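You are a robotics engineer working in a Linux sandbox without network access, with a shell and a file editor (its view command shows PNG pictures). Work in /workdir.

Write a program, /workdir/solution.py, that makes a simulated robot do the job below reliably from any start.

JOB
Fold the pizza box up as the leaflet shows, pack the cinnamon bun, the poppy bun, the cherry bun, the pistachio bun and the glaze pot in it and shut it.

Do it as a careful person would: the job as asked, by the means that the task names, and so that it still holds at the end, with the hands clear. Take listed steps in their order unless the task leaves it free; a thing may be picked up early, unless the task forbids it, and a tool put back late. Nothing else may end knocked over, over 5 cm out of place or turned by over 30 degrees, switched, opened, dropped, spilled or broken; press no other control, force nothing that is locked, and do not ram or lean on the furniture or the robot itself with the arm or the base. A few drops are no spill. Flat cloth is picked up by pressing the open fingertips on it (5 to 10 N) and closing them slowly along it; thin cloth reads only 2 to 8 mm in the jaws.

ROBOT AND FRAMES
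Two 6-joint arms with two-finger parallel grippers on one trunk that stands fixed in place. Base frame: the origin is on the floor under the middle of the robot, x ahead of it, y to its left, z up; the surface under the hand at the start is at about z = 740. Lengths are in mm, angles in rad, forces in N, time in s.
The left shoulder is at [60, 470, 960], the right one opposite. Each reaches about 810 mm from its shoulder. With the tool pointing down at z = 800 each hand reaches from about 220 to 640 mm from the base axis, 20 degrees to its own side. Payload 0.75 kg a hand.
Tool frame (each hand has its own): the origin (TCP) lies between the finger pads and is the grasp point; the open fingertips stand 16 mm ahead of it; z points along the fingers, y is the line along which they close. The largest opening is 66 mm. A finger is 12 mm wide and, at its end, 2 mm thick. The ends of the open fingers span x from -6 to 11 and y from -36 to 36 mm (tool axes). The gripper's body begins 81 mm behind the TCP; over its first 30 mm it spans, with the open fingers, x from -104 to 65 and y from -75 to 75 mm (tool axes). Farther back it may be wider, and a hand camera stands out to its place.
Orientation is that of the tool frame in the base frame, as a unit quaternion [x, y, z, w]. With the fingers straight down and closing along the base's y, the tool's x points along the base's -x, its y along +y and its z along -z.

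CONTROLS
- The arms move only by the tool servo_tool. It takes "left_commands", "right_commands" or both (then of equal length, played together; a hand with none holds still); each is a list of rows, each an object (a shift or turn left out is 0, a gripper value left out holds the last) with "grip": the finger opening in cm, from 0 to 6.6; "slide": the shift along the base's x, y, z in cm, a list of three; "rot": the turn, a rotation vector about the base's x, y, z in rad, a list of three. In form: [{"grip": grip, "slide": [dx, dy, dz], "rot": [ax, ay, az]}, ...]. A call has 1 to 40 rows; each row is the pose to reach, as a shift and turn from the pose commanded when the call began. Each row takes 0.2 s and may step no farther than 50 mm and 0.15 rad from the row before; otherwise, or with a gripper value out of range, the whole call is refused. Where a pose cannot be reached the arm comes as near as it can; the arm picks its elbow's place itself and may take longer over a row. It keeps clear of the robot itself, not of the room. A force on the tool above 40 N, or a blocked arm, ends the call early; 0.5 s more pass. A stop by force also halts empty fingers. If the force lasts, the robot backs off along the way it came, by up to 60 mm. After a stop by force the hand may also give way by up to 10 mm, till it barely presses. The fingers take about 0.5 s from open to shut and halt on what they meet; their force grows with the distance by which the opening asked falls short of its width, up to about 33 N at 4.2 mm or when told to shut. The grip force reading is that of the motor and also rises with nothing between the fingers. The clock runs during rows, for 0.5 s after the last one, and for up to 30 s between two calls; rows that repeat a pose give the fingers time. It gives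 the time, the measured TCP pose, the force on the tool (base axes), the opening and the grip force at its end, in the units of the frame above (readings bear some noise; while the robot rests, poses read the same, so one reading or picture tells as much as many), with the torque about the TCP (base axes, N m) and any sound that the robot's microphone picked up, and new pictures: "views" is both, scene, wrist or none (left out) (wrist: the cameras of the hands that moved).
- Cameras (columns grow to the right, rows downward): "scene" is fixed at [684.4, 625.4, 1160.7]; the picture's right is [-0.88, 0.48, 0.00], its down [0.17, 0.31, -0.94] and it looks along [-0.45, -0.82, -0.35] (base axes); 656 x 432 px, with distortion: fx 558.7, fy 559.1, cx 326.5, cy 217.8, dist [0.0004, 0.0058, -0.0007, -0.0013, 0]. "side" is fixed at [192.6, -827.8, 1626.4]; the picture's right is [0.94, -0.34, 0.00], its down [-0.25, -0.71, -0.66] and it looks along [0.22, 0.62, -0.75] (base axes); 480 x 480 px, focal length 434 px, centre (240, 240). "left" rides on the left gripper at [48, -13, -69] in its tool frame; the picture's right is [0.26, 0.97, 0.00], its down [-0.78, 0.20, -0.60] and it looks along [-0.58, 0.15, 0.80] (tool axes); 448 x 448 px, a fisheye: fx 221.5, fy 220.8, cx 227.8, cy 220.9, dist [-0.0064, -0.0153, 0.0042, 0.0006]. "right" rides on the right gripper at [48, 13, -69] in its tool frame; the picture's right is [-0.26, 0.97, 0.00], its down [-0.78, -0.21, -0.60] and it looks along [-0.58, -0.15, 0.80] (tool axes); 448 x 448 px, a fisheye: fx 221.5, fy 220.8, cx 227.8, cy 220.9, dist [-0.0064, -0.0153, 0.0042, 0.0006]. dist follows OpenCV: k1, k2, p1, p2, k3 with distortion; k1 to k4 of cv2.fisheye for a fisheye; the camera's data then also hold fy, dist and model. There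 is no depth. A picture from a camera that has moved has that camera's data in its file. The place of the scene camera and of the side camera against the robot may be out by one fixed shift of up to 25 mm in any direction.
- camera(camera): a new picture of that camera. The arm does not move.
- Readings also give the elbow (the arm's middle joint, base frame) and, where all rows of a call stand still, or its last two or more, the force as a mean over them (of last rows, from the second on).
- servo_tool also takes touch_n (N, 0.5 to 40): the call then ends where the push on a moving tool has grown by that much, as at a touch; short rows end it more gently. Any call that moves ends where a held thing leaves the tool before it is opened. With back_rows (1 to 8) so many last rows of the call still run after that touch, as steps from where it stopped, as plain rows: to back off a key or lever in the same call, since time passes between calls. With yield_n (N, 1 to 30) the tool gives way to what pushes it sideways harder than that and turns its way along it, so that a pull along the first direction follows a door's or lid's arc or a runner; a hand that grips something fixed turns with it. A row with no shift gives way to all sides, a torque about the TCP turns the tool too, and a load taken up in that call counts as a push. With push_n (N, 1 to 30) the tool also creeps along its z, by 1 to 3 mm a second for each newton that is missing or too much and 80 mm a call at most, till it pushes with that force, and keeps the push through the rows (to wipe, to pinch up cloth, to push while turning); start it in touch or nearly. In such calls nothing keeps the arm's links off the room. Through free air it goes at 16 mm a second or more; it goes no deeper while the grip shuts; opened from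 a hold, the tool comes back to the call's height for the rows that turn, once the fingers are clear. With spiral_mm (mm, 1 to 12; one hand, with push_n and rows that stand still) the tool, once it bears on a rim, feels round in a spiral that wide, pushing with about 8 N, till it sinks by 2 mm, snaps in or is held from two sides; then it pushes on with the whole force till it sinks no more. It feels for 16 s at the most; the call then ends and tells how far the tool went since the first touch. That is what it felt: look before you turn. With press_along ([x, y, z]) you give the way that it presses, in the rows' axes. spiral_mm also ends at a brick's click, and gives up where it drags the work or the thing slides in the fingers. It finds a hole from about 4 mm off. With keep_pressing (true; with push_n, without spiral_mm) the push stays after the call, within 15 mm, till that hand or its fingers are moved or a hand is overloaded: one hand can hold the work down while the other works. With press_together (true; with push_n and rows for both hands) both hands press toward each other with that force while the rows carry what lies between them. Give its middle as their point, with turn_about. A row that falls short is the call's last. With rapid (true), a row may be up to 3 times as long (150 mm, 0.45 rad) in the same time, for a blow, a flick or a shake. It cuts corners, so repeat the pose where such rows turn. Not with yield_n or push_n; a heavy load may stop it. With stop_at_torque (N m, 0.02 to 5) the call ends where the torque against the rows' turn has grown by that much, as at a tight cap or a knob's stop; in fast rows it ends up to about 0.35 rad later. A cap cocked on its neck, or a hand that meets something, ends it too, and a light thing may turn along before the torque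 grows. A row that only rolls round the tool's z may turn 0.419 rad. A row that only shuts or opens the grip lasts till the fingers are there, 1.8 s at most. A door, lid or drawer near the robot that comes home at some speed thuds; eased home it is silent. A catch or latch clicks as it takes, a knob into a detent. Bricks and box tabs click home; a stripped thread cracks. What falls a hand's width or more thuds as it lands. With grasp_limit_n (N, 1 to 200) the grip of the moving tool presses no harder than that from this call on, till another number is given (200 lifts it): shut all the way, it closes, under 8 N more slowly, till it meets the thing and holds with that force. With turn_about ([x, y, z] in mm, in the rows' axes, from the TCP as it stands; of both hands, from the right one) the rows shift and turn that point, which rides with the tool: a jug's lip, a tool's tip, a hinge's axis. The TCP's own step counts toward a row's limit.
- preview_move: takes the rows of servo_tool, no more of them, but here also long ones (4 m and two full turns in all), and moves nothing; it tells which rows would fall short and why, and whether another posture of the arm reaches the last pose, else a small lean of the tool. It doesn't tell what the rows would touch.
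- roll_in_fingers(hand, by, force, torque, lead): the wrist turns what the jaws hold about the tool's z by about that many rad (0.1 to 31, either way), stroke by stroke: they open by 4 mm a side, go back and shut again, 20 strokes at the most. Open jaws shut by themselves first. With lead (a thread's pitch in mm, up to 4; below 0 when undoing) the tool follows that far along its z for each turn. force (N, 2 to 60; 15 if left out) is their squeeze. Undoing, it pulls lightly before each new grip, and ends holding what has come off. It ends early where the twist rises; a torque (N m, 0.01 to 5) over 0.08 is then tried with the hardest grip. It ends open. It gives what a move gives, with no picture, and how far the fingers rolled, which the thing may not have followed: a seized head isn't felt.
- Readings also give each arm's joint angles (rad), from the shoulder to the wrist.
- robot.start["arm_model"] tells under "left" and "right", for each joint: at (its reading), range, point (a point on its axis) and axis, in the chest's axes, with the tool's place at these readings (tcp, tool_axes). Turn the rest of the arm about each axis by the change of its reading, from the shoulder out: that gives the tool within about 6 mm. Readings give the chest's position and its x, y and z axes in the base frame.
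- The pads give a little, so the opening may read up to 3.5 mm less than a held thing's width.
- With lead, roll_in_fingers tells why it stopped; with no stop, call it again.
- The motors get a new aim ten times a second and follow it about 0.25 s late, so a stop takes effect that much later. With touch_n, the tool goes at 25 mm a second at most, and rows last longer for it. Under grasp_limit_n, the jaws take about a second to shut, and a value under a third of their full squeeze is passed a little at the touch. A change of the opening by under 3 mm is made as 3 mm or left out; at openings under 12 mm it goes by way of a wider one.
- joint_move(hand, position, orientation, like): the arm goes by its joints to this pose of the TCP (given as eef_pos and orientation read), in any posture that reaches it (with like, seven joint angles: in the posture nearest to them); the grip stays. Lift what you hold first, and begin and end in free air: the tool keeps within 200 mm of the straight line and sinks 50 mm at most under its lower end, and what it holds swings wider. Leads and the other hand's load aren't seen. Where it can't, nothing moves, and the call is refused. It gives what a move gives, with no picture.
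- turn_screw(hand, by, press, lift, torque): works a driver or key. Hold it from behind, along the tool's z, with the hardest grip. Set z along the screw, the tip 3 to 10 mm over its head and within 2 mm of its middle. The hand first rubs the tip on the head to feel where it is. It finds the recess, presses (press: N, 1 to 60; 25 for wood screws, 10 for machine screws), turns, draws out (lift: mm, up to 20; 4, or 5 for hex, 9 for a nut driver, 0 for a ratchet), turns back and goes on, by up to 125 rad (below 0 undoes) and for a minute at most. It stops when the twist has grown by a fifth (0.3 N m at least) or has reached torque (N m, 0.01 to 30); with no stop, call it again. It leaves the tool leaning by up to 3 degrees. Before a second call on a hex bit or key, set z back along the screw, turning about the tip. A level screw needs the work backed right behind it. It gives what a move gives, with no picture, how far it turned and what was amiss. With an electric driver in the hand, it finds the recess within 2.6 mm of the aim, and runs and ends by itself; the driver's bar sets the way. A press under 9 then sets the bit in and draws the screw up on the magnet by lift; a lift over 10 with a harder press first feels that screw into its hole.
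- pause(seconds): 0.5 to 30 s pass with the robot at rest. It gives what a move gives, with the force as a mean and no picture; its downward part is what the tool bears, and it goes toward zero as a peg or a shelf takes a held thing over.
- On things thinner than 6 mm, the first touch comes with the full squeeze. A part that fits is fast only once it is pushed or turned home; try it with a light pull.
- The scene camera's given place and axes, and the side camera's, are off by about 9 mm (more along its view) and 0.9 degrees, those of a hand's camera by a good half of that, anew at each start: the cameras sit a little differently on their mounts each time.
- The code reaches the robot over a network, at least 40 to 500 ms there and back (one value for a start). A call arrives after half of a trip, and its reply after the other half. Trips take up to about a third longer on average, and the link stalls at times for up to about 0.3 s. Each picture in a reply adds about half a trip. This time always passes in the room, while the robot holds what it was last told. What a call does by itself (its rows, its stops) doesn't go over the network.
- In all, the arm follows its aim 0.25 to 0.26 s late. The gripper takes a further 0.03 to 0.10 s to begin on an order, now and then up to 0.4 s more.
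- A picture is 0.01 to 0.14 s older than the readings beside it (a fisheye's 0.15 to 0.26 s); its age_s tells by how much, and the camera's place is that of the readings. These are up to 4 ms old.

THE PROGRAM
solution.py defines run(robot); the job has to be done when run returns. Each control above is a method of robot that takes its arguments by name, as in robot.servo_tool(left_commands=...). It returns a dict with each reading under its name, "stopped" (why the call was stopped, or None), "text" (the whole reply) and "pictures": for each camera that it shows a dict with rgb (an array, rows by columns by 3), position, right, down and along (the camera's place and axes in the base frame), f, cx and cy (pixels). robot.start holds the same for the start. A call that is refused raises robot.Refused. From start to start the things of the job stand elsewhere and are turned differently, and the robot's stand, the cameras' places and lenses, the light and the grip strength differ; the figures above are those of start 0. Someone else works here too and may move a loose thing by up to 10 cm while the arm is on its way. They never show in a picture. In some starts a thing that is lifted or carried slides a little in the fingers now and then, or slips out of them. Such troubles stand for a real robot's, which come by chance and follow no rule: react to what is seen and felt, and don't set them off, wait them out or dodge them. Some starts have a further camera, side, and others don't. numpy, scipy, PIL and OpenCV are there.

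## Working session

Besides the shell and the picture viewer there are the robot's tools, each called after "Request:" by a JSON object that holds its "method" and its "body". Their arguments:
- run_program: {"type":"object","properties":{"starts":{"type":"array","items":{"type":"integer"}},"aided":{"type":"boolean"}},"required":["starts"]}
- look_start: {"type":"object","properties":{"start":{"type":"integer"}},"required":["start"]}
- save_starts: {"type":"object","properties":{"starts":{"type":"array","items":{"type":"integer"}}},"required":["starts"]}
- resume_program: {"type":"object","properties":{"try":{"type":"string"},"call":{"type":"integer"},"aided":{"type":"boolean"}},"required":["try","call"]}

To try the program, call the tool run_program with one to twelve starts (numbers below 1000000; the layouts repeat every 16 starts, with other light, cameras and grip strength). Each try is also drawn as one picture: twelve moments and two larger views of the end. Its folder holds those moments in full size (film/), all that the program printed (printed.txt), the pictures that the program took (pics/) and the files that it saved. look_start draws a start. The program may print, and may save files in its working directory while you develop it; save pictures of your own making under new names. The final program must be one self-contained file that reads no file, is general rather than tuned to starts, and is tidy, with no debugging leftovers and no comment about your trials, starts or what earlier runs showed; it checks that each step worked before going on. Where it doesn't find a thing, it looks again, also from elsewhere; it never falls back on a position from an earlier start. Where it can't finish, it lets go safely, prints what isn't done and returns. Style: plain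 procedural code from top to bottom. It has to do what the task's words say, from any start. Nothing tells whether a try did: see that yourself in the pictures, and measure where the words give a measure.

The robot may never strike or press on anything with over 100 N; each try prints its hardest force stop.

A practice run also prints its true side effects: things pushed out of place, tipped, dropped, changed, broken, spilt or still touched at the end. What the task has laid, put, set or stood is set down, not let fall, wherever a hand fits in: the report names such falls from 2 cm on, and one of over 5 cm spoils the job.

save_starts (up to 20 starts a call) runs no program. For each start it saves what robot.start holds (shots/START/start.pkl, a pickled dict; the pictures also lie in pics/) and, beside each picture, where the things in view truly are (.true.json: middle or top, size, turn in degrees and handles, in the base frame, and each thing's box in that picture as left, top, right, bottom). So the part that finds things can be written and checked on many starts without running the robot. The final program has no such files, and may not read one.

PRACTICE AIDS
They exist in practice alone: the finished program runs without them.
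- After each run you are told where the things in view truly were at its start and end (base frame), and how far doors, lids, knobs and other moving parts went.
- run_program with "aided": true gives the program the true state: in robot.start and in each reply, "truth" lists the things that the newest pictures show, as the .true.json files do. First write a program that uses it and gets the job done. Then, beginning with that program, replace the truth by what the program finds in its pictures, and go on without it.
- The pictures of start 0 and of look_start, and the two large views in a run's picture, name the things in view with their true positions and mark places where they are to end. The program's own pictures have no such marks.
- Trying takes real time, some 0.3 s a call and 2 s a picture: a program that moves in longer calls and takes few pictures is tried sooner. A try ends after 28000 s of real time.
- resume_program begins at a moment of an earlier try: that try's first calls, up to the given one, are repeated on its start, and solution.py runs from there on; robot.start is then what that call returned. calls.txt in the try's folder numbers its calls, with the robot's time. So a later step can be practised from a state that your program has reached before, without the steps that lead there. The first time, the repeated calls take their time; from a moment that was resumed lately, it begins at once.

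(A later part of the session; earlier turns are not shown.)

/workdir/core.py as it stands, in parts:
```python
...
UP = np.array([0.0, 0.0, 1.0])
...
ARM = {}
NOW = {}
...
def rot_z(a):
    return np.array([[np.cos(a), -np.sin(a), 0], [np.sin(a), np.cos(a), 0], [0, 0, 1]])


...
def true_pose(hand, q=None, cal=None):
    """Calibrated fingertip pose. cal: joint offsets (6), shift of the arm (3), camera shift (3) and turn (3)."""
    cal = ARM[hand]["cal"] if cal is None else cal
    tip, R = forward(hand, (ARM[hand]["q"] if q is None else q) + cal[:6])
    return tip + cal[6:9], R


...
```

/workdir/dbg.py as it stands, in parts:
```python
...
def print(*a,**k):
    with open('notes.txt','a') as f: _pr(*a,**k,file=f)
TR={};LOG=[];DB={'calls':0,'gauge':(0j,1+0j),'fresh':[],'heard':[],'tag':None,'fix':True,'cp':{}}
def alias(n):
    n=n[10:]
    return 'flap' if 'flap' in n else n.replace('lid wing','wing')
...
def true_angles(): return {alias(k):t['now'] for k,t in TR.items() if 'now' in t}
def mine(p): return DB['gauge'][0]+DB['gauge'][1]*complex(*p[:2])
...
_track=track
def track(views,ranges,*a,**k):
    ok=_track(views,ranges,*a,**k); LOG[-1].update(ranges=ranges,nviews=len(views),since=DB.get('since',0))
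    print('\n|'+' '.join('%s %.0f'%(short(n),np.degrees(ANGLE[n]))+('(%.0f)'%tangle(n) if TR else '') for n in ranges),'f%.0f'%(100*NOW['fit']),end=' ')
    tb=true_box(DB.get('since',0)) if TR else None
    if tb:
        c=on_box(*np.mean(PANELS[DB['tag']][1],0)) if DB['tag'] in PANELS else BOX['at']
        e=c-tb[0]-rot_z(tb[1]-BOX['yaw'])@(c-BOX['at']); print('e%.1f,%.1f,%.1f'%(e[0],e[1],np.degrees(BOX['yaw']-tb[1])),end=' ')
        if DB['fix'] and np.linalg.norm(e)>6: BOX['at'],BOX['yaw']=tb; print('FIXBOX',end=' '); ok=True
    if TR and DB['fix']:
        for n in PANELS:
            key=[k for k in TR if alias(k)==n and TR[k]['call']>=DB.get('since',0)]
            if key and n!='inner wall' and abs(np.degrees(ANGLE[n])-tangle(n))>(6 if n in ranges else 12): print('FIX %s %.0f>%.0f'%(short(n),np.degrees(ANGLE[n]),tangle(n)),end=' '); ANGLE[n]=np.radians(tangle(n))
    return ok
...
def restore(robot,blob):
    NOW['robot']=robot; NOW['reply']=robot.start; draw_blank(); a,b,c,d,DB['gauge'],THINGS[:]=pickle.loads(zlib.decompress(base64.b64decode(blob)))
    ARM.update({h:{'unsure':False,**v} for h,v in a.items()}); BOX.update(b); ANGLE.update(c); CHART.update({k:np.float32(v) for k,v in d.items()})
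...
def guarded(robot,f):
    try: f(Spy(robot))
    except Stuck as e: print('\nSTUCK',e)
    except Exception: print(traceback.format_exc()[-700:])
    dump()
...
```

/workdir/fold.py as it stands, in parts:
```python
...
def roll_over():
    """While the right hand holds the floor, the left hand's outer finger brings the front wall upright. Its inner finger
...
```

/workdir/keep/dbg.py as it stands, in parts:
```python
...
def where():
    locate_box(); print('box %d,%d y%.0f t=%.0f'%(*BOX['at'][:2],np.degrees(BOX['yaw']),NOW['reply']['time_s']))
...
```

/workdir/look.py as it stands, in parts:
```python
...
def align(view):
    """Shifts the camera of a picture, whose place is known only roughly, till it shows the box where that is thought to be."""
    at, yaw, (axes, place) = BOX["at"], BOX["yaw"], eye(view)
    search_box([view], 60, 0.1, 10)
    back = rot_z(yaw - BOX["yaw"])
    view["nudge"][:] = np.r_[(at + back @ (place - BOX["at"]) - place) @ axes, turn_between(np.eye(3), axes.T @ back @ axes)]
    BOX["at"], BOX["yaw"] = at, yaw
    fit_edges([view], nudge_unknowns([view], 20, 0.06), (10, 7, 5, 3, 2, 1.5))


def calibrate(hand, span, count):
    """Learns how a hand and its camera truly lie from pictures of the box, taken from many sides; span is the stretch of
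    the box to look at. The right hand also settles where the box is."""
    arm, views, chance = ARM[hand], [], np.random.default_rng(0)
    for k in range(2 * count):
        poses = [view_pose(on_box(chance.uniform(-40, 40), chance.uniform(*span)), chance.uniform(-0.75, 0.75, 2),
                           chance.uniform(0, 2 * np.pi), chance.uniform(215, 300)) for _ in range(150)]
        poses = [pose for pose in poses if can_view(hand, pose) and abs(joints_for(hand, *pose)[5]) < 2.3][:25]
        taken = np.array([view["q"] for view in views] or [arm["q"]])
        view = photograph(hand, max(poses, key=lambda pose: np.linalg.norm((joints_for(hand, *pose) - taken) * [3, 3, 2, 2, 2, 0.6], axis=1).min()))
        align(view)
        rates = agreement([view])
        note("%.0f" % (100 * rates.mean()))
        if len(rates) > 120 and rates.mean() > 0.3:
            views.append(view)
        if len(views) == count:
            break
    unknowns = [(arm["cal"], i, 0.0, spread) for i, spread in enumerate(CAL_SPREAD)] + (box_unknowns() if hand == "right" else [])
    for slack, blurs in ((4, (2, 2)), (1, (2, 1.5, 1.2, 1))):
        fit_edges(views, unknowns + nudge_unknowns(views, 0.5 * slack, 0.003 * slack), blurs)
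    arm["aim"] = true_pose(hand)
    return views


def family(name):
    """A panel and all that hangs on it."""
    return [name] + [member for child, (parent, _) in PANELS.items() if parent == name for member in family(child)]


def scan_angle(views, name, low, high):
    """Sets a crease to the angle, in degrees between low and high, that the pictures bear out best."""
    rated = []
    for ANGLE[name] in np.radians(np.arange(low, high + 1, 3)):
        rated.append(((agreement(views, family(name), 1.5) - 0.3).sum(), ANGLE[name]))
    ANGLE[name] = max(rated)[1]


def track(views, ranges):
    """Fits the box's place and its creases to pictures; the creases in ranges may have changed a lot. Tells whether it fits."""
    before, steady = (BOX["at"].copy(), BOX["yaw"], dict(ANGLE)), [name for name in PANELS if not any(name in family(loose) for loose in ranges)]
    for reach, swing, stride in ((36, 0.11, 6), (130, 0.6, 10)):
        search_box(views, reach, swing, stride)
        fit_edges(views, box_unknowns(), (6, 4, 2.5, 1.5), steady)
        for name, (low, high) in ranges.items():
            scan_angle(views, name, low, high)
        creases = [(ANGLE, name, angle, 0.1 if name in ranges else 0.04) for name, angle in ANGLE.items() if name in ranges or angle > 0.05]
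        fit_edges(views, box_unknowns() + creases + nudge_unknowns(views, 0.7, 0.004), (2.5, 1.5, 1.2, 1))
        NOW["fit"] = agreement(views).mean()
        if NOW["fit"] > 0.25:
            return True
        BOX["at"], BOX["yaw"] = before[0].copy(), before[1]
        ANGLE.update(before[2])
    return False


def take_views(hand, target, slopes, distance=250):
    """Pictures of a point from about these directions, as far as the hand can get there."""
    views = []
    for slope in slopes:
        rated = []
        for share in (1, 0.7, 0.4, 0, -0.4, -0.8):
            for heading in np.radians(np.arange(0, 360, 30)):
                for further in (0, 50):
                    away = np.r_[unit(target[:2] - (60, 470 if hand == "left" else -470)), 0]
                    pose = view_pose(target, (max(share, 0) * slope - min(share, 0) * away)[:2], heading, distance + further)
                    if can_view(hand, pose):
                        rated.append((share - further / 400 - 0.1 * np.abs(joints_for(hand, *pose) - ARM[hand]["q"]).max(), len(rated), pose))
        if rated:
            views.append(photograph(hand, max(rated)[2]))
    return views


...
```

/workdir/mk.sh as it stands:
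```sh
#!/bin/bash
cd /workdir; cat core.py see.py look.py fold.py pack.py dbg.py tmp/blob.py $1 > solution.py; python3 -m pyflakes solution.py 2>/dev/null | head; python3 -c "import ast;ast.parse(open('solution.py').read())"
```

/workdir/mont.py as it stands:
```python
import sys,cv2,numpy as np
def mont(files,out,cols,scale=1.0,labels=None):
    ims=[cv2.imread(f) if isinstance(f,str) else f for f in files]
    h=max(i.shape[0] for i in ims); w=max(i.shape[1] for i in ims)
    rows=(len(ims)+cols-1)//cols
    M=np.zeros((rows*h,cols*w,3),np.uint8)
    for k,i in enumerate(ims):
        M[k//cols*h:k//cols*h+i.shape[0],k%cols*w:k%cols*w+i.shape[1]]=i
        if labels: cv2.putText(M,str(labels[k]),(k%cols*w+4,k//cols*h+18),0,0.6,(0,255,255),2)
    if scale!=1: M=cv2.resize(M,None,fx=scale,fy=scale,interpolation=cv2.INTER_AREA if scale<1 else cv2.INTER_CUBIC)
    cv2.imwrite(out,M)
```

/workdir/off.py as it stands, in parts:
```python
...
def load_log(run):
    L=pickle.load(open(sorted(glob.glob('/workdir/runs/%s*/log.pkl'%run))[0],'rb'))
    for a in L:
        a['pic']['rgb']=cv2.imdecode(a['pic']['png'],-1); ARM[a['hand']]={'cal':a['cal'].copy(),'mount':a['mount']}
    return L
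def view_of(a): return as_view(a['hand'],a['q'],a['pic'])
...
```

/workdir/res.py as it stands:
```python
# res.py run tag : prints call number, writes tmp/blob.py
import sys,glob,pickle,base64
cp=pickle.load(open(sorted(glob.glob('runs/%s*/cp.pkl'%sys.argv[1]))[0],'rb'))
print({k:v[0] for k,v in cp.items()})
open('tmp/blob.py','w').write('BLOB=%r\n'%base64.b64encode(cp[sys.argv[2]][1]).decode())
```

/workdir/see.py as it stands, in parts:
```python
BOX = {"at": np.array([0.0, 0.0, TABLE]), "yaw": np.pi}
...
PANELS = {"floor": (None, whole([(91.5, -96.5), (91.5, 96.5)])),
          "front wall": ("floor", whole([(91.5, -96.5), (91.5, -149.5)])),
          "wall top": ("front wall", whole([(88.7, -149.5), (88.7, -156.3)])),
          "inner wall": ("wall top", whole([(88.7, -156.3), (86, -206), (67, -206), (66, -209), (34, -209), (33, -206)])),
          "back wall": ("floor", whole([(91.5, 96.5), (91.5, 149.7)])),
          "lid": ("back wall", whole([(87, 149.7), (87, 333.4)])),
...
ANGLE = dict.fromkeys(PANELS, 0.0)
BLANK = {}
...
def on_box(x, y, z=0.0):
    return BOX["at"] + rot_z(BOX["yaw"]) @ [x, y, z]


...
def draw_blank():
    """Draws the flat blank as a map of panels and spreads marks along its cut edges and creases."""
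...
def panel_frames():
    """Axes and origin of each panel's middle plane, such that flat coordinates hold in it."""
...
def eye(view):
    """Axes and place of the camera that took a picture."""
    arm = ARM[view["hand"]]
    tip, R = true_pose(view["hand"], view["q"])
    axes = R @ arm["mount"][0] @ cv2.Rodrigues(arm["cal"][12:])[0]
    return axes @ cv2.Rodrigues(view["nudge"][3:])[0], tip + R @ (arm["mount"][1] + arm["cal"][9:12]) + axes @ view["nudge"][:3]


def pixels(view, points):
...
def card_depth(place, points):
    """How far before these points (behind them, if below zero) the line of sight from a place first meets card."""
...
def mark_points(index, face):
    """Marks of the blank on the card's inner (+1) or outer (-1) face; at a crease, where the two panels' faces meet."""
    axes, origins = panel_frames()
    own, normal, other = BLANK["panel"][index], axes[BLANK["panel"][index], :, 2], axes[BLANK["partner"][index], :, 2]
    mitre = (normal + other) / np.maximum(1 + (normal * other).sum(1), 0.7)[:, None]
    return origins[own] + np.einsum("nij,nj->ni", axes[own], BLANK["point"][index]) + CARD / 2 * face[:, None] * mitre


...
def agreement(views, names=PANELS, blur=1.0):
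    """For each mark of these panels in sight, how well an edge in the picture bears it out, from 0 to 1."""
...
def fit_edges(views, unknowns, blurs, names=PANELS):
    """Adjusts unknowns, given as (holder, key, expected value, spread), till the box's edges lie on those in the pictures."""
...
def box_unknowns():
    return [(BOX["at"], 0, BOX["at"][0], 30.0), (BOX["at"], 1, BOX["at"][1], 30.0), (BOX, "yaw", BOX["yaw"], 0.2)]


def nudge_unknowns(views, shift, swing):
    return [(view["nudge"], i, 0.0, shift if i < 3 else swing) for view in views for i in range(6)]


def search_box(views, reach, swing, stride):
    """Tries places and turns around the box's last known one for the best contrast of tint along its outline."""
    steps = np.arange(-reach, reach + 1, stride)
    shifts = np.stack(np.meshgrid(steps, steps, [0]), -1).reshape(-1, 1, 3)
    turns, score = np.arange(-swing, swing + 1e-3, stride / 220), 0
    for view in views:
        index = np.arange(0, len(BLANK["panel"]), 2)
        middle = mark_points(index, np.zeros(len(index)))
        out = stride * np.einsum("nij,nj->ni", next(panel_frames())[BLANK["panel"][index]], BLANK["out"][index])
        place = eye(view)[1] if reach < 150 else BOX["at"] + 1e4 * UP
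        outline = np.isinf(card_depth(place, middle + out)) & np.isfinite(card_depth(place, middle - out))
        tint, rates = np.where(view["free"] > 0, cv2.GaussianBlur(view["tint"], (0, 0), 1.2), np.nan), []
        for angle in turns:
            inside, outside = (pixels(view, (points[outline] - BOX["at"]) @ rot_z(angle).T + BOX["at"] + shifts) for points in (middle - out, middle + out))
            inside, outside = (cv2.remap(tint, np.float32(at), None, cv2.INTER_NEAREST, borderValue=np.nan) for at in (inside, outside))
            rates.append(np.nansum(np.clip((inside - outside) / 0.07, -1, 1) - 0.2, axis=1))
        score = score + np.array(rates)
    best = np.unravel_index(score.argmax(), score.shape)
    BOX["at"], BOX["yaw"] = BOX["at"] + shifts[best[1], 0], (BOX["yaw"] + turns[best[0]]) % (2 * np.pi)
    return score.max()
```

```bash
cd /workdir; cat > nt.sh <<'E'
#!/bin/bash
# nt.sh dir [grep pattern] : compact notes
cat $1/notes.txt | tr -d '\n' | sed 's/CP /\nCP /g; s/ e-\?[0-3]\.[0-9],-\?[0-3]\.[0-9],-\?[0-1]\.[0-9]//g; s/the force on the tool passed its limit at//g; s/(the readings are from after the stop); the comman[a-z]*//g' | grep -E "${2:-.}"
E
chmod +x nt.sh; for s in 20 38 26; do echo "=== $s"; ./nt.sh runs/065_start$s; done
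```

```text
=== 20
SQ 6 57 20 44 37 43 40 44 36 33 43 49 46 46 46 40 cal [ 0.1  0.2 -0.   1.5  1.   2.7] [-0.1  0.3  1.4 -1.7 -5.7 -7.4] [-0.3 -0.3  0.8] [0.2 0.3 0.2 0.2 0.1 0.1] gauge [-8.2  6.6] 0.8 
CP sides call 60 t=145 box 481,-111 y185 |rs -0(0) f41 [room -8>40 to 432,-156 y185] | f42 g0.6 c-4 t-2=40 |rs 20(19) f42 c-6 t-0=78 |rs 43(43) f41 r1.9=89 o=141 |rs 84(83) f43 |ls 0(1) f44 [room -29>42 to 402,-180 y180] | f46 g-0.3 g0.2 c-0 t-11=3 |ls 2(2) f47 g0.8 c-1 t-13=19 |ls 19(19) f47 c-1 t-2=77 |ls 42(42) f47 r1.9=89 o=142 |ls 79(83) f25 e-8.0,-7.0,-2.7 FIXBOX r1.9=90 o=141 |ls 83(84) f43 
CP ears call 229 t=502 box 371,-185 y180 |rfe -0(-1) f40 e143/84 |rfe 85(84) f45 |lfe -5(-1) f40 e144/85 |lfe 86(85) f44 |lbe -2(-1) f46 e144/85 |lbe 83(85) f48 |rbe 1(-1) f48 e146/83 |rbe 84(86) f50 
CP V call 325 t=668 box 373,-187 y181 |wt 0(-0) f46 g1.1 c-1 t-1=27/14 |wt 10(10) f49 c-1 t-2=54/12 |wt 26(28) f52 c-3 t-16=101/10 |wt 26(28) f51 c-10 t-17=104/9 |wt 25(27) f51 c-11 t-17=103/10 |wt 23(26) f49 c-11 t-16=102/8 |wt 22(25) f49 c-11 t-16=100/9 |wt 20(22) f48 c-1 t-16=96/9 |wt 20(22) f48 c-2 t-16=96/9 |wt 23(25) f48 c-11 t-17=102/8 |wt 57(58) f53 r1.9=86/5 o=137/8 |wt 87(82) f53 |fw -1(1) f54 g-0.5 g1.0 c-1 t-2=42 |fw 13(16) f53 c-7 t-10=68 |fw 35(35) f48 
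CP roll call 530 t=1138 box 372,-288 y185 [room -99>40 to 360,-144 y180] | f47 21 58 49 53 35 51 53 50 60 54 51 19 58 53 cal [-0.6  0.2 -0.2  0.3  2.3  1. ] [-6.9  4.2 -0.3 -3.7  2.  -0.2] [-0.3 -0.1 -0.4] [0.3 0.2 0.3 0.1 0.2 0.1] |fw 36(35) f49 
CP roll2 call 594 t=1285 box 360,-143 y180 62/79/1 90/68/1 90/68/2 91/71/16 91/66/41 89/98/60 89/98/62 w20.289/84/82 [] | f24 FIX fw 90>52 FIX wt 90>70 | f43 
CP wings call 632 t=1360 box 360,-144 y180 |f 1(0) f48 g0.1 g0.9 c-0 t-13=10 |f 11(10) f50 c-1 t1=74 |f 40(41) f53 r1.9=89 o=143 |f 85(84) f51 |rw 4(0) f51 [room -27>41 to 426,-114 y180] | f55 SHORT ['stopped in row 9 (right hand):  40 N '] g-0.2 g0.7 c-5 t-14=0 |rw 3(0) f55 g0.5 c-4 t-2=42 |rw 22(21) f55 c-9 t1=79 |rw 44(44) f56 r1.9=89 o=142 |rw 85(84) f58 |lw 1(1) f58 g0.4 c0 t-12=0 |lw 1(0) f53 g-0.3 g1.6 c-2 t-14=0 |lw 2(0) f56 g0.5 c-1 t-13=2 |lw 3(2) f56 g0.9 c-2 t-14=3 |lw 4(3) f55 g0.0 g1.0 c-1 t-14=3 |lw 4(3) f57 g0.8 c-1 t-13=4 |lw 4(4) f57 g0.6 c-1 t-13=7 |lw 9(7) f58 c-1 t1=70 |lw 38(38) f59 r1.9=90 o=143 |lw 86(84) f56 [room 101>6 to 318,0 y180] | f48 e-1.0,8.2,0.5 FIXBOX FIX fw 62>50 FIX lfe 97>84 [room -3>6 to 318,-12 y180] | f44 FIX rfe 97>85 [room 4>6 to 318,-12 y180] 
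CP pack call 941 t=2025 box 319,-10 y179 
=== 38
SQ 6 63 53 58 48 57 48 57 51 47 54 55 50 49 45 cal [-0.1 -0.  -0.3  1.1 -0.9 -3.2] [-0.6 -0.6 -1.9 -4.4 -5.4  1. ] [ 0.1  0.3 -0.6] [0.2 0.3 0.2 0.1 0.2 0.1] gauge [4.2 2.2] 0.3 
CP sides call 56 t=136 box 494,-256 y156 |rs -0(0) f50 g0.1 g0.6 c-1 t-12=0 |rs -1(0) f52 g1.1 c-1 t-12=2 |rs 2(2) f52 g0.3 c-1 t-0=46 |rs 24(23) f54 c-1 t-2=91 |rs 53(52) f51 r1.8=90 o=140 |rs 84(83) f48 |ls 0(1) f54 g0.5 c-1 t-12=5 |ls 5(5) f51 g-0.3 g0.2 c-1 t-14=18 |ls 20(18) f52 c-2 t-3=67 |ls 37(35) f48 r1.9=89 o=141 |ls 83(83) f47 
CP ears call 213 t=500 box 475,-253 y155 |rfe -1(-1) f48 e144/83 |rfe 86(85) f49 |lfe -2(-1) f50 e143/84 |lfe 86(84) f51 |lbe -2(-1) f51 e145/84 |lbe 84(85) f54 |rbe -1(-1) f55 e144/84 |rbe 83(85) f55 
CP V call 309 t=691 box 478,-252 y155 |wt 1(-0) f54 [room -35>40 to 462,-282 y180] | f56 g0.7 c-1 t0=28/14 |wt 7(8) f55 c-1 t-5=46/13 |wt 21(22) f56 c-3 t-3=73/12 |wt 40(41) f57 r1.8=80/10 o=137/8 |wt 96(82) f57 FIX wt 96>82 |fw 2(1) f57 g-0.1 g1.3 c-2 t-1=43 |fw 23(22) f57 c-4 t-9=71 |fw 37(36) f54 
CP roll call 437 t=987 box 464,-344 y182 [room -186>10 to 390,-162 y180] | f62 [room 9>10 to 390,-162 y180] 43 69 71 69 61 24 19 55 61 54 57 66 57 61 cal [ 0.4  0.3 -0.3 -1.7  0.2 -0.7] [-0.4  0.4  2.6 -1.6  4.2 -1.5] [-0.5 -0.1  0. ] [0.2 0.4 0.3 0.2 0.1 0.1] |fw 37(36) f61 
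CP roll2 call 507 t=1180 box 390,-159 y181 60/76/1 90/68/1 91/70/2 91/72/14 91/72/25 91/80/25 91/80/31 SHORT ['stopped in row 2 (left hand):  40 N '] ~ w11.489/98/61 [] | f30 e-0.5,27.4,-0.1 FIXBOX FIX fw 89>52 FIX wt 90>77 
CP wings call 547 t=1260 box 390,-161 y180 |f 1(0) f59 g0.2 c1 t1=46 |f 24(23) f58 c-2 t-1=93 |f 53(52) f61 r1.8=90 o=142 |f 85(84) f56 |rw 1(0) f61 [room -60>40 to 486,-186 y180] | f60 g1.2 c-6 t-0=42 |rw 22(20) f58 c-2 t1=87 |rw 49(49) f59 r1.8=90 o=142 |rw 85(84) f61 |lw 3(1) f64 g0.9 c-3 t-13=8 |lw 10(8) f60 c-1 t-5=55 |lw 30(28) f61 r1.9=89 o=142 |lw 69(84) f29 e-46.9,-4.8,-3.7 FIXBOX FIX lw 69>84 [room 60>8 to 390,-132 y180] | f49 [room -3>8 to 390,-138 y180] | f49 [room 2>6 to 390,-138 y180] 
CP pack call 746 t=1726 box 389,-137 y181 
=== 26
SQ 11 51 60 47 54 47 50 51 57 51 50 49 49 45 46 cal [-0.  -0.1  0.3  1.1  1.1  1.2] [ 0.8  0.2  1.1  0.   0.9 -3.3] [-0.2 -0.1  0.3] [0.2 0.2 0.3 0.2 0.1 0.1] gauge [-5.   4.4] 0.4 
CP sides call 56 t=125 box 473,-319 y144 |rs -0(0) f51 [room -6>40 to 426,-336 y144] | f51 g1.0 c-7 t-15=14 |rs 15(14) f53 c-8 t-3=65 |rs 36(35) f52 r2.0=88 o=141 |rs 84(83) f45 |ls 0(1) f53 [room 3>47 to 462,-354 y180] | f53 g0.2 c-0 t-13=14 |ls 14(14) f53 c1 t-6=65 |ls 37(36) f53 r2.0=89 o=141 |ls 84(83) f48 
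CP ears call 182 t=396 box 431,-359 y182 |rfe -1(-1) f48 e144/83 |rfe 86(85) f51 |lfe -2(-1) f49 e143/84 |lfe 86(84) f54 |lbe -2(-1) f54 e143/84 |lbe 83(84) f55 |rbe 1(-1) f50 e148/83 |rbe 85(87) f54 
CP V call 281 t=572 box 432,-360 y182 |wt 1(-0) f54 g-1.4 g-0.3 g1.5 c-0 t-1=27/14 |wt 10(9) f54 c-2 t-1=54/12 |wt 26(27) f57 c-11 t-17=102/10 |wt 58(59) f59 r2.0=84/5 o=136/8 |wt 101(81) f56 FIX wt 101>81 |fw 2(0) f56 g-0.1 g0.5 c-2 t-13=25 |fw 9(8) f58 c-3 t-7=50 |fw 27(25) f55 
CP roll call 395 t=807 box 431,-410 y183 [room -233>17 to 336,-180 y180] | f59 [room 17>17 to 336,-180 y180] 18 20 60 57 57 16 31 58 18 63 56 52 58 38 18 54 21 20 40 cal [-1.1 -0.1 -0.1  2.5  1.3  0.8] [-5.8  5.   0.1 -0.1 -2.7  4.3] [-0.2 -0.  -0.1] [0.3 0.3 0.2 0.2 0.1 0.1] |fw 26(25) f62 
CP roll2 call 479 t=992 box 335,-181 y181 53/81/1 91/68/1 91/69/2 91/65/24 STUCK a place is out of the left hand's reach
```

```bash
cd /workdir; head -c 900 runs/051*/printed.txt; echo; python3 res.py 065_start18 roll2
cat > tmp/r.py <<'E'
def go(robot):
    restore(robot,BLOB)
    global follow
    _f=follow; ims=[]
    def follow(paths,**k):
        p=paths.get('left')
        if p and len(p) in (6,5,4,2,1) and k:
            for i in range(0,len(p),3):
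                ok=_f({'left':p[i:i+3]},**k); A=true_angles(); t,R=true_pose('left'); w=ARM['left']['width']
                f=sorted([(t+R@[3.5,s*w/2,0]-on_box(0,-96.5))@rot_z(BOX['yaw']) for s in (1,-1)],key=lambda v:v[1])
                g=sorted([(p[i:i+3][-1][0]+p[i:i+3][-1][1]@[3.5,s*p[i:i+3][-1][2]/2,0]-on_box(0,-96.5))@rot_z(BOX['yaw']) for s in (1,-1)],key=lambda v:v[1])
                o=robot.camera(camera='scene'); ims.append(o['pictures']['scene']['rgb']); robot.camera(camera='left'); robot.camera(camera='right')
                print('\n%d'%len(ims),'%.0f/%.0f/%.0f s%.0f,%.0f e%.0f,%.0f'%tuple(A.get(n,0) for n in ('front wall','wall top','inner wall','right side','left side','right front ear','left front ear')),'out',f[0][1:],'in',f[1][1:],'plan',g[0][1:],g[1][1:],'F',np.array(NOW['reply']['left_force'])@rot_z(BOX['yaw']),'g%.0f'%NOW['reply']['left_gripper_force'],'box',(np.r_[mine(TR['pizza box']['centre']).real,mine(TR['pizza box']['centre']).imag,0]-BOX['at'])[:2],TR['pizza box']['centre'][2],end=' ')
                if not ok: return ok
            return ok
        return _f(paths,**k)
    roll_over()
def run(robot): guarded(robot,go)
E
./mk.sh tmp/r.py
```

```text
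box 400,-78 y179 t=695
fw=53 wt=75 iw=4;  l e -0,5,-5 F -9,10,1 w 66.1 |
fw=86 wt=70 iw=4;  l e 1,4,-3 F -9,12,3 w 66.1 |
fw=86 wt=71 iw=5;  l e 2,2,-4 F 1,-1,4 w 45.6 |
fw=88 wt=87 iw=7;  l e 2,2,-0 F -8,10,5 w 35.8 |
fw=90 wt=92 iw=17;  l e 3,-0,7 F -10,15,13 w 37.8 |
fw=90 wt=98 iw=58;  l e -1,1,-5 F 4,-9,4 w 28.0 |
fw=90 wt=98 iw=59;  l e -1,-1,-3 F 11,-17,5 w 26.3 |
 l e -0,0,0 F 8,-10,13 w 23.8 |29.1  t=731  box 401,-77,741 y179 iw=64 fw=89 wt=96 lfe=90 rfe=90 ls=90 rs=91 lbe=84 rbe=83 
 l e -1,-1,-0 F 6,-7,-1 w 22.4 |25.3  t=732  box 401,-77,741 y179 iw=71 wt=91 
 l e -1,-1,0 F 11,-13,2 w 20.7 |26.8  t=734  box 401,-77,741 y179 iw=78 wt=87 rs=90 
 l e -1,-0,0 F 9,-11,3 w 18.5 |25.6  t=736  box 401,-77,741 y178 iw=86 wt=81 
 l e -1,-1,0 F 8,-10,3 w 16.5 |19.5  t=737  box 401,-77,741 y178 iw=93 wt=76 
 l e -0,2,-0 F 1,0,3 w 9.8 |19.0  t=739  box 401,-77,741 y178 fw=90 iw=109 wt=70 l
{'sides': 57, 'ears': 189, 'V': 293, 'roll': 440, 'roll2': 510, 'wings': 556, 'pack': 754}
```

Request:
{"method": "resume_program", "body": {"try": "065_start18", "call": 510, "aided": true}}

```text
start 18: the program ran to its end; ended at 1140 s after 74 calls; force stops 0; side effects: none; picture: runs/066_start18/film.png
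truly, at the start (base frame, mm): pizza box middle [433.0, -201.0, 741.0], turned 170.0 degrees; cinnamon bun middle [394.0, 164.0, 762.0]; pizza box inside top [433.0, -203.0, 743.0], turned 170.0 degrees; poppy bun middle [398.0, 254.0, 762.0]; cherry bun middle [484.0, 160.0, 762.0]; pistachio bun middle [488.0, 249.0, 762.0]; glaze pot middle [574.0, 156.0, 764.0], turned -93.0 degrees; pizza box right front ear middle [338.0, -60.0, 741.0], turned to -0.0 degrees (shut 90.0, open 0.0); pizza box right side middle [317.0, -181.0, 741.0], turned to 0.0 degrees (shut 90.0, open 0.0); dark serving board middle [486.0, 205.0, 745.0], turned -93.0 degrees; pizza box front wall middle [454.0, -80.0, 741.0], turned to -0.0 degrees (shut 90.0, open 0.0); pizza box wall top middle [460.0, -50.0, 741.0], turned to -0.0 degrees (shut 90.0, open 0.0); pizza box inner wall middle [465.0, -21.0, 741.0], turned to -0.0 degrees (shut 90.0, open 0.0); pizza box right back ear middle [296.0, -302.0, 741.0], turned to 0.0 degrees (shut 90.0, open 0.0); pizza box back wall middle [412.0, -323.0, 741.0], turned to -0.0 degrees (shut 90.0, open 0.0); pizza box left front ear middle [571.0, -101.0, 741.0], turned to -0.0 degrees (shut 90.0, open 0.0)
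truly, at the end (base frame, mm): pizza box middle [376.0, -143.0, 742.0], turned -179.0 degrees; cinnamon bun middle [394.0, 164.0, 762.0]; pizza box inside top [376.0, -145.0, 743.0], turned -179.0 degrees; poppy bun middle [398.0, 254.0, 762.0]; cherry bun middle [484.0, 160.0, 762.0]; pistachio bun middle [488.0, 249.0, 762.0]; glaze pot middle [574.0, 156.0, 764.0], turned -93.0 degrees; pizza box inner wall middle [374.0, -43.0, 797.0], turned to 34.8 degrees (shut 90.0, open 0.0); pizza box right front ear middle [310.0, -48.0, 771.0], turned to 85.5 degrees (shut 90.0, open 0.0); pizza box wall top middle [374.0, -16.0, 786.0], turned to 74.9 degrees (shut 90.0, open 0.0); pizza box front wall middle [374.0, -30.0, 763.0], turned to 52.5 degrees (shut 90.0, open 0.0); pizza box left side middle [470.0, -142.0, 768.0], turned to 84.2 degrees (shut 90.0, open 0.0); pizza box right side middle [282.0, -144.0, 768.0], turned to 84.6 degrees (shut 90.0, open 0.0); pizza box left back ear middle [442.0, -239.0, 771.0], turned to 82.8 degrees (shut 90.0, open 0.0); pizza box right back ear middle [312.0, -241.0, 771.0], turned to 82.7 degrees (shut 90.0, open 0.0); pizza box left front ear middle [439.0, -47.0, 771.0], turned to 86.4 degrees (shut 90.0, open 0.0)
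truly, parts that move: pizza box right front ear turns from 90 (shut) to 0 (open) degrees: -0 at the start, -9.8 to 144.9 on the way, 85.5 at the end; pizza box right side turns from 90 (shut) to 0 (open) degrees: 0 at the start, 0 to 140.8 on the way, 84.6 at the end; pizza box front wall turns from 90 (shut) to 0 (open) degrees: -0 at the start, -1.5 to 91.1 on the way, 52.5 at the end; pizza box wall top turns from 90 (shut) to 0 (open) degrees: -0 at the start, -0.1 to 136.5 on the way, 74.9 at the end; pizza box inner wall turns from 90 (shut) to 0 (open) degrees: -0 at the start, -4.7 to 65.6 on the way, 34.8 at the end; pizza box right back ear turns from 90 (shut) to 0 (open) degrees: 0 at the start, -10 to 143 on the way, 82.7 at the end; pizza box back wall turns from 90 (shut) to 0 (open) degrees: -0 at the start, -0.2 to 0.2 on the way, -0 at the end; pizza box left front ear turns from 90 (shut) to 0 (open) degrees: -0 at the start, -10.3 to 146.5 on the way, 86.4 at the end
```

```bash
cd /workdir; cat runs/066*/notes.txt; ls runs/066*/pics | head -8; cat pm.py
```

```text
1 41/80/2 s83,82 e84,85 out [-39.8  31.3] in [14.9 68.4] plan [-39.8  30.9] [14.7 68.2] F [ 2.7 -4.8 -4.6] g0 box [1.3 0.1] 741.0 
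2 58/80/2 s83,82 e84,85 out [-27.9  39.5] in [26.7 76.7] plan [-26.1  42.2] [28.4 79.5] F [  6.8 -14.6   2.4] g0 box [1.3 0.1] 741.0 58/80/2 
3 75/79/1 s82,82 e87,85 out [-13.6  45.5] in [41.2 82.5] plan [-11.4  47.2] [43.1 84.4] F [  7.4 -14.8   3.7] g0 box [1.3 0.1] 741.0 
4 90/68/1 s83,82 e103,85 out [-1.  47.7] in [53.6 85. ] plan [-0.7 47.4] [53.8 84.7] F [  7.6 -16.4   4.5] g0 box [1.3 0.1] 741.0 90/68/1 
5 88/68/1 s83,83 e98,85 out [-2.8 42.9] in [43.7 74.5] plan [-1.  45.4] [45.  76.9] F [-4.9  6.6 -0.1] g2 box [1.3 0.1] 741.0 
6 89/69/1 s84,83 e99,85 out [-2.6 43. ] in [35.1 68.7] plan [-1.3 43.4] [36.1 69. ] F [-7.4 10.1 -3.3] g0 box [1.3 0.1] 741.0 89/69/1 
7 91/71/2 s85,84 e102,85 out [-0.7 43.8] in [31.8 63.5] plan [-1.5 41.9] [30.9 61.3] F [  6.2 -14.    6.2] g1 box [1.3 0.1] 741.0 
8 91/77/9 s87,86 e102,85 out [-1.7 42.7] in [33. 56.] plan [-1.5 40.6] [33.  53.6] F [  7.4 -16.4   7.7] g0 box [1.3 0.1] 741.0 91/77/9 
9 91/87/9 s90,90 e102,85 out [-0.7 43.4] in [35.9 50.2] plan [-1.5 38.1] [35.9 44.9] F [  7.4 -18.2   9.6] g0 box [1.3 0.1] 741.0 
10 91/85/21 s91,91 e102,102 out [-0.8 43.9] in [36.4 44.1] plan [-1.5 35.2] [36.  35.2] F [  8.4 -23.   13.7] g0 box [1.3 0.1] 741.0 91/86/21 
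11 91/86/26 s92,92 e100,100 out [ 0.6 41.1] in [37.8 41.6] plan [-1.5 24.9] [32.9 24.9] F [-0.6  2.2 22. ] g9 box [1.3 0.1] 741.0 
12 90/98/47 s91,91 e91,92 out [-1.9 25.3] in [25.8 25.6] plan [-1.5 15.1] [26.3 15.1] F [ 1.8 -4.4  3.6] g1 box [2.3 0.1] 741.0 90/98/47 ~ 
13 90/98/55 s91,91 e90,90 out [-1.1 21.3] in [23.2 21.5] plan [-1.5 12.2] [23.3 12.2] F [ 2.4 -6.5 -3. ] g3 box [2.3 0.1] 741.0 90/98/54 w19.089/95/66 [] 576_scene.json
576_scene.png
577_left.json
577_left.png
578_right.json
578_right.png
580_scene.json
580_scene.png
import sys,glob
from mont import *
run=sorted(glob.glob('runs/%s_*'%sys.argv[1]))[0] if sys.argv[1]!='l' else sorted(glob.glob('runs/*'))[-1]
pat=sys.argv[2].split(','); a,b=int(sys.argv[3]),int(sys.argv[4]); cols=int(sys.argv[5]); sc=float(sys.argv[6])
f=[x for x in sorted(glob.glob(run+'/pics/*.png')) if any(p in x.split('/')[-1] for p in pat) and a<=int(x.split('/')[-1].split('_')[0])<=b]
mont(f,'tmp/a.png',cols,sc,[x.split('/')[-1][:-4] for x in f])
```

```bash
cd /workdir; ls runs/066*/pics | grep png | tr '\n' ' '; python3 pm.py 066 left 588 630 4 0.9
```

```text
576_scene.png 577_left.png 578_right.png 580_scene.png 581_left.png 582_right.png 584_scene.png 585_left.png 586_right.png 588_scene.png 589_left.png 590_right.png 592_scene.png 593_left.png 594_right.png 596_scene.png 597_left.png 598_right.png 600_scene.png 601_left.png 602_right.png 604_scene.png 605_left.png 606_right.png 608_scene.png 609_left.png 610_right.png 612_scene.png 613_left.png 614_right.png 616_scene.png 617_left.png 618_right.png 620_scene.png 621_left.png 622_right.png 625_scene.png 626_left.png 627_right.png 
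```

View /workdir/tmp/a.png

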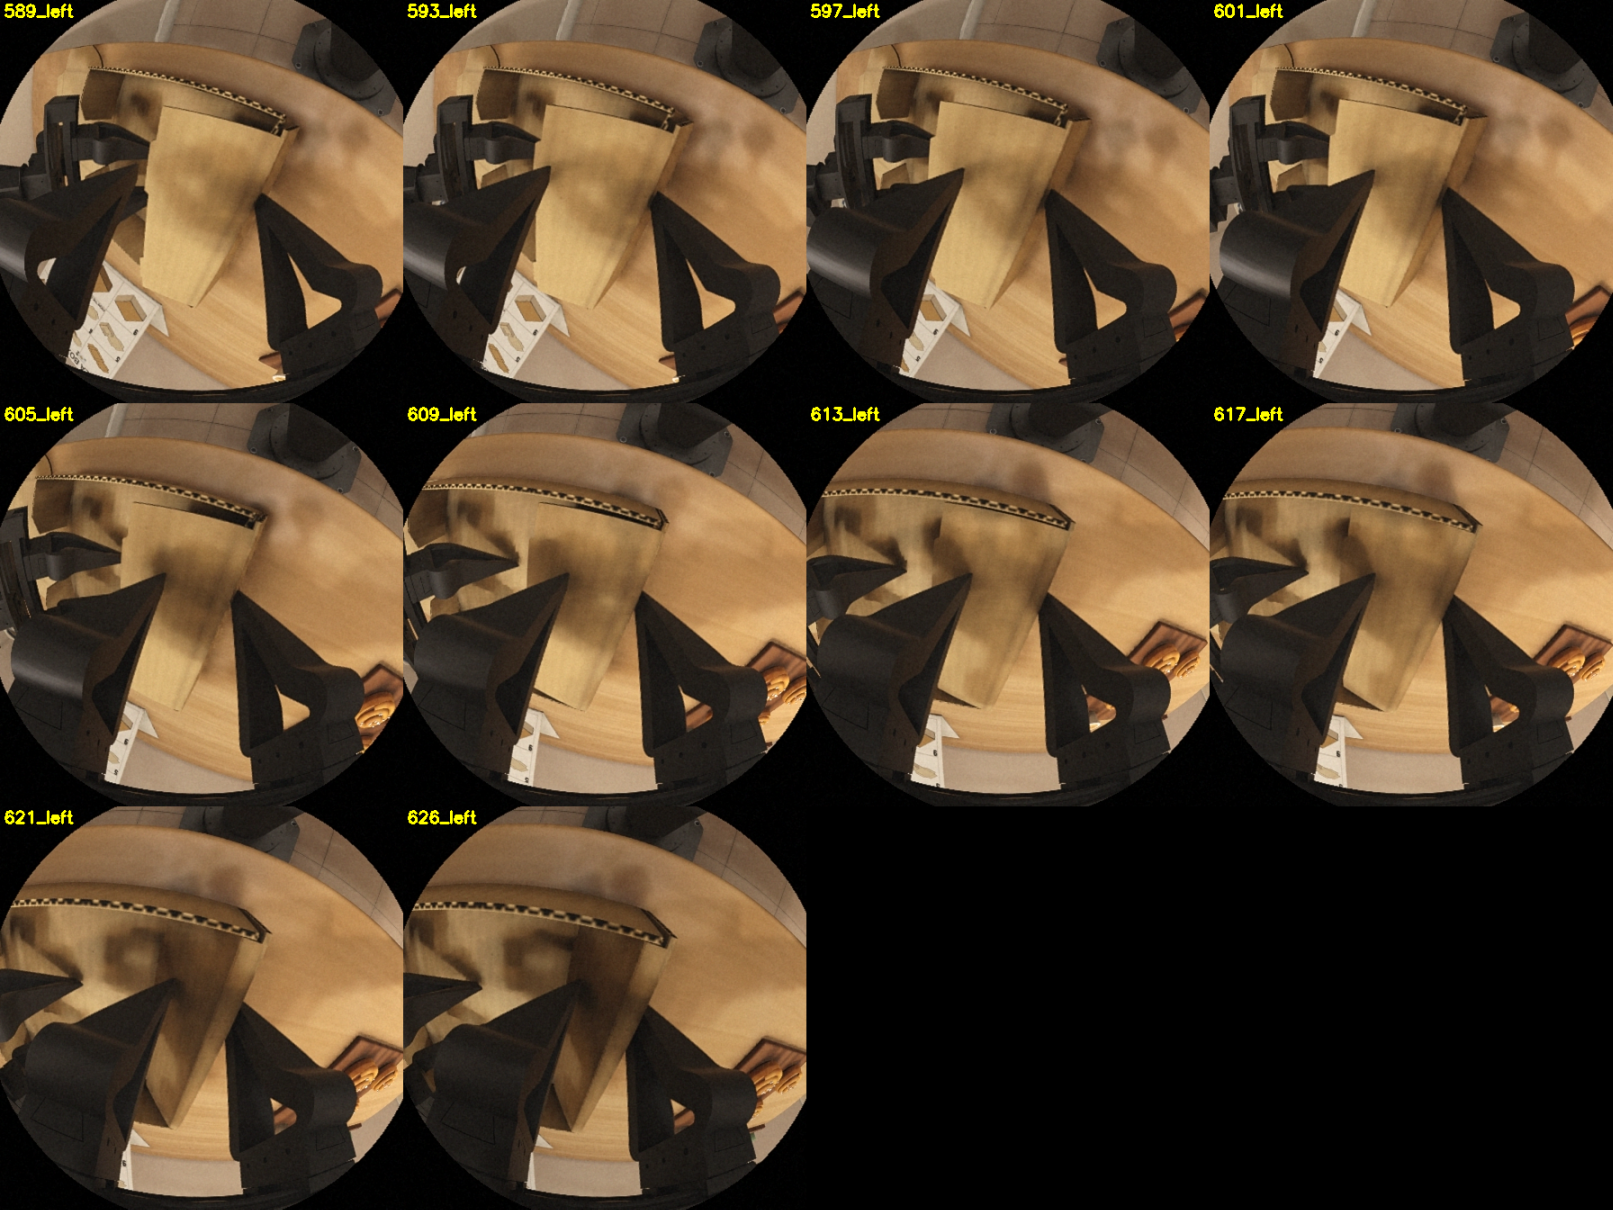

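```bash
cd /workdir
python3 - <<'E'
s=open('see.py').read()
a=s.index('def search_box')
s=s[:a]+'''def search_box(views, reach, swing, stride, count=1):
    """The places and turns, around the box's last known one, with the best contrast of tint along its outline."""
    steps = np.arange(-reach, reach + 1, stride)
    shifts = np.stack(np.meshgrid(steps, steps, [0]), -1).reshape(-1, 1, 3)
    turns, score, places = np.arange(-swing, swing + 1e-3, stride / 220), 0, []
    for view in views:
        index = np.arange(0, len(BLANK["panel"]), 2)
        middle = mark_points(index, np.zeros(len(index)))
        out = stride * np.einsum("nij,nj->ni", next(panel_frames())[BLANK["panel"][index]], BLANK["out"][index])
        place = eye(view)[1] if reach < 150 else BOX["at"] + 1e4 * UP
        outline = np.isinf(card_depth(place, middle + out)) & np.isfinite(card_depth(place, middle - out))
        tint, rates = np.where(view["free"] > 0, cv2.GaussianBlur(view["tint"], (0, 0), 1.2), np.nan), []
        for angle in turns:
            inside, outside = (pixels(view, (points[outline] - BOX["at"]) @ rot_z(angle).T + BOX["at"] + shifts) for points in (middle - out, middle + out))
            inside, outside = (cv2.remap(tint, np.float32(at), None, cv2.INTER_NEAREST, borderValue=np.nan) for at in (inside, outside))
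            rates.append(np.nansum(np.clip((inside - outside) / 0.07, -1, 1) - 0.2, axis=1))
        score = score + np.array(rates)
    for _ in range(count):
        i, j = np.unravel_index(score.argmax(), score.shape)
        places.append({"at": BOX["at"] + shifts[j, 0], "yaw": (BOX["yaw"] + turns[i]) % (2 * np.pi)})
        score[np.hypot(200 * (turns - turns[i])[:, None], np.linalg.norm(shifts[:, 0] - shifts[j, 0], axis=1)) < 2.6 * stride] = -np.inf
    return places
'''
open('see.py','w').write(s)
s=open('look.py').read()
s=s.replace("    search_box([view], 60, 0.1, 10)\n","    BOX.update(search_box([view], 60, 0.1, 10)[0])\n")
a=s.index('def track'); b=s.index('def take_views')
s=s[:a]+'''def track(views, ranges):
    """Fits the box's place and its creases to pictures; the creases in ranges may have changed a lot. Tells whether it fits."""
    place, angles, fits = dict(BOX), dict(ANGLE), []
    steady = [name for name in PANELS if not any(name in family(loose) for loose in ranges)]
    for search in ((36, 0.11, 6), None, (120, 0.5, 10, 5)):
        BOX.update(place)
        ANGLE.update(angles)
        for guess in search_box(views, *search) if search else [place]:
            BOX.update(guess, at=guess["at"].copy())
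            ANGLE.update(angles)
            for view in views:
                view["nudge"][:] = 0
            fit_edges(views, box_unknowns(), (9, 6, 4, 2.5, 1.5), steady)
            for name, (low, high) in ranges.items():
                scan_angle(views, name, low, high)
            creases = [(ANGLE, name, angle, 0.1 if name in ranges else 0.04) for name, angle in ANGLE.items() if name in ranges or angle > 0.05]
            fit_edges(views, box_unknowns() + creases + nudge_unknowns(views, 0.7, 0.004), (2.5, 1.5, 1.2, 1))
            fits.append((agreement(views).mean() / NOW["usual fit"], len(fits), dict(BOX), dict(ANGLE)))
            if fits[-1][0] > 0.88:
                break
        if max(fits)[0] > 0.88:
            break
    fit, _, found, found_angles = max(fits)
    NOW["fit"] = fit, len(fits)
    BOX.update(found if fit > 0.72 else place)
    ANGLE.update(found_angles if fit > 0.72 else angles)
    NOW["usual fit"] *= fit ** 0.3 if fit > 0.72 else 1
    return fit > 0.72


'''+s[b:]
s=s.replace('''    arm["aim"] = true_pose(hand)
    return views''','''    arm["aim"] = true_pose(hand)
    NOW.setdefault("usual fit", agreement(views).mean())
    return views''')
open('look.py','w').write(s)
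s=open('dbg.py').read()
s=s.replace("'f%.0f'%(100*NOW['fit'])","'f%.0f/%d'%(100*NOW['fit'][0],NOW['fit'][1])")
s=s.replace("NOW['robot']=robot; NOW['reply']=robot.start; draw_blank();","NOW['robot']=robot; NOW['reply']=robot.start; NOW['usual fit']=.48; NOW['clicks']=0; draw_blank();")
open('dbg.py','w').write(s)
E
cat > tmp/t7.py <<'E'
exec(open('/workdir/off.py').read())
for run in sys.argv[1:]:
    L=load_log(run); NOW['usual fit']=.47; out=[]
    for i,a in enumerate(L):
        if 'ranges' not in a or i<20: continue
        ARM[a['hand']]['cal']=a['cal'].copy(); vs=[view_of(b) for b in L[i-a['nviews']+1:i+1]]
        BOX['at'],BOX['yaw']=a['box'][0].copy(),a['box'][1]; ANGLE.update(a['angle'])
        T=a['truth']; A={alias(k):t['now'] for k,t in T.items() if 'now' in t}
        for n in a['ranges']:
            if A[n]>75 and n!='wall top': ANGLE[n]=np.radians(84)
        t=time.time(); ok=track(vs,a['ranges']); c=a['gauge'][0]+a['gauge'][1]*complex(*T['pizza box']['centre'][:2])
        e=abs(c-complex(*BOX['at'][:2])); da=[round(np.degrees(ANGLE[n])-A[n]) for n in a['ranges']]
        if NOW['fit'][1]>1 or e>4 or not ok or any(abs(d)>5 for d in da): print(run,i,a['tag'],ok,'f%.2f/%d'%NOW['fit'],'e%.1f'%e,T['pizza box']['call']>=a['since'],da,'%.0fs'%(time.time()-t))
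E
(python3 tmp/t7.py 065_start17 065_start18 > tmp/o1.txt 2>&1 &  python3 tmp/t7.py 065_start20 065_start38 > tmp/o2.txt 2>&1; wait); cat tmp/o1.txt tmp/o2.txt
```

```text
065_start17 63 wall top True f1.03/1 e1.1 True [11] 1s
065_start17 89 flap True f0.88/7 e0.5 True [1] 3s
065_start17 115 front wall True f0.85/7 e1.2 True [] 2s
065_start18 35 right front ear True f0.86/7 e0.7 True [0] 3s
065_start18 71 front wall True f1.06/2 e1.4 True [] 0s
065_start18 89 front wall True f0.73/7 e1.6 True [] 2s
065_start18 119 front wall True f0.85/7 e1.3 True [] 3s
065_start20 80 wall top True f1.07/1 e0.5 True [7] 0s
065_start20 106 front wall False f0.67/7 e1.5 True [] 2s
065_start20 108 front wall True f0.86/7 e1.0 True [] 2s
065_start20 150 front wall True f0.84/7 e8.1 True [] 2s
065_start20 152 front wall True f0.81/7 e1.5 True [] 3s
065_start38 65 wall top True f1.03/1 e0.3 True [15] 1s
065_start38 91 front wall True f0.74/7 e1.0 True [] 2s
065_start38 119 front wall True f0.82/7 e1.6 True [] 2s
065_start38 121 front wall True f0.87/7 e0.7 True [] 2s
```

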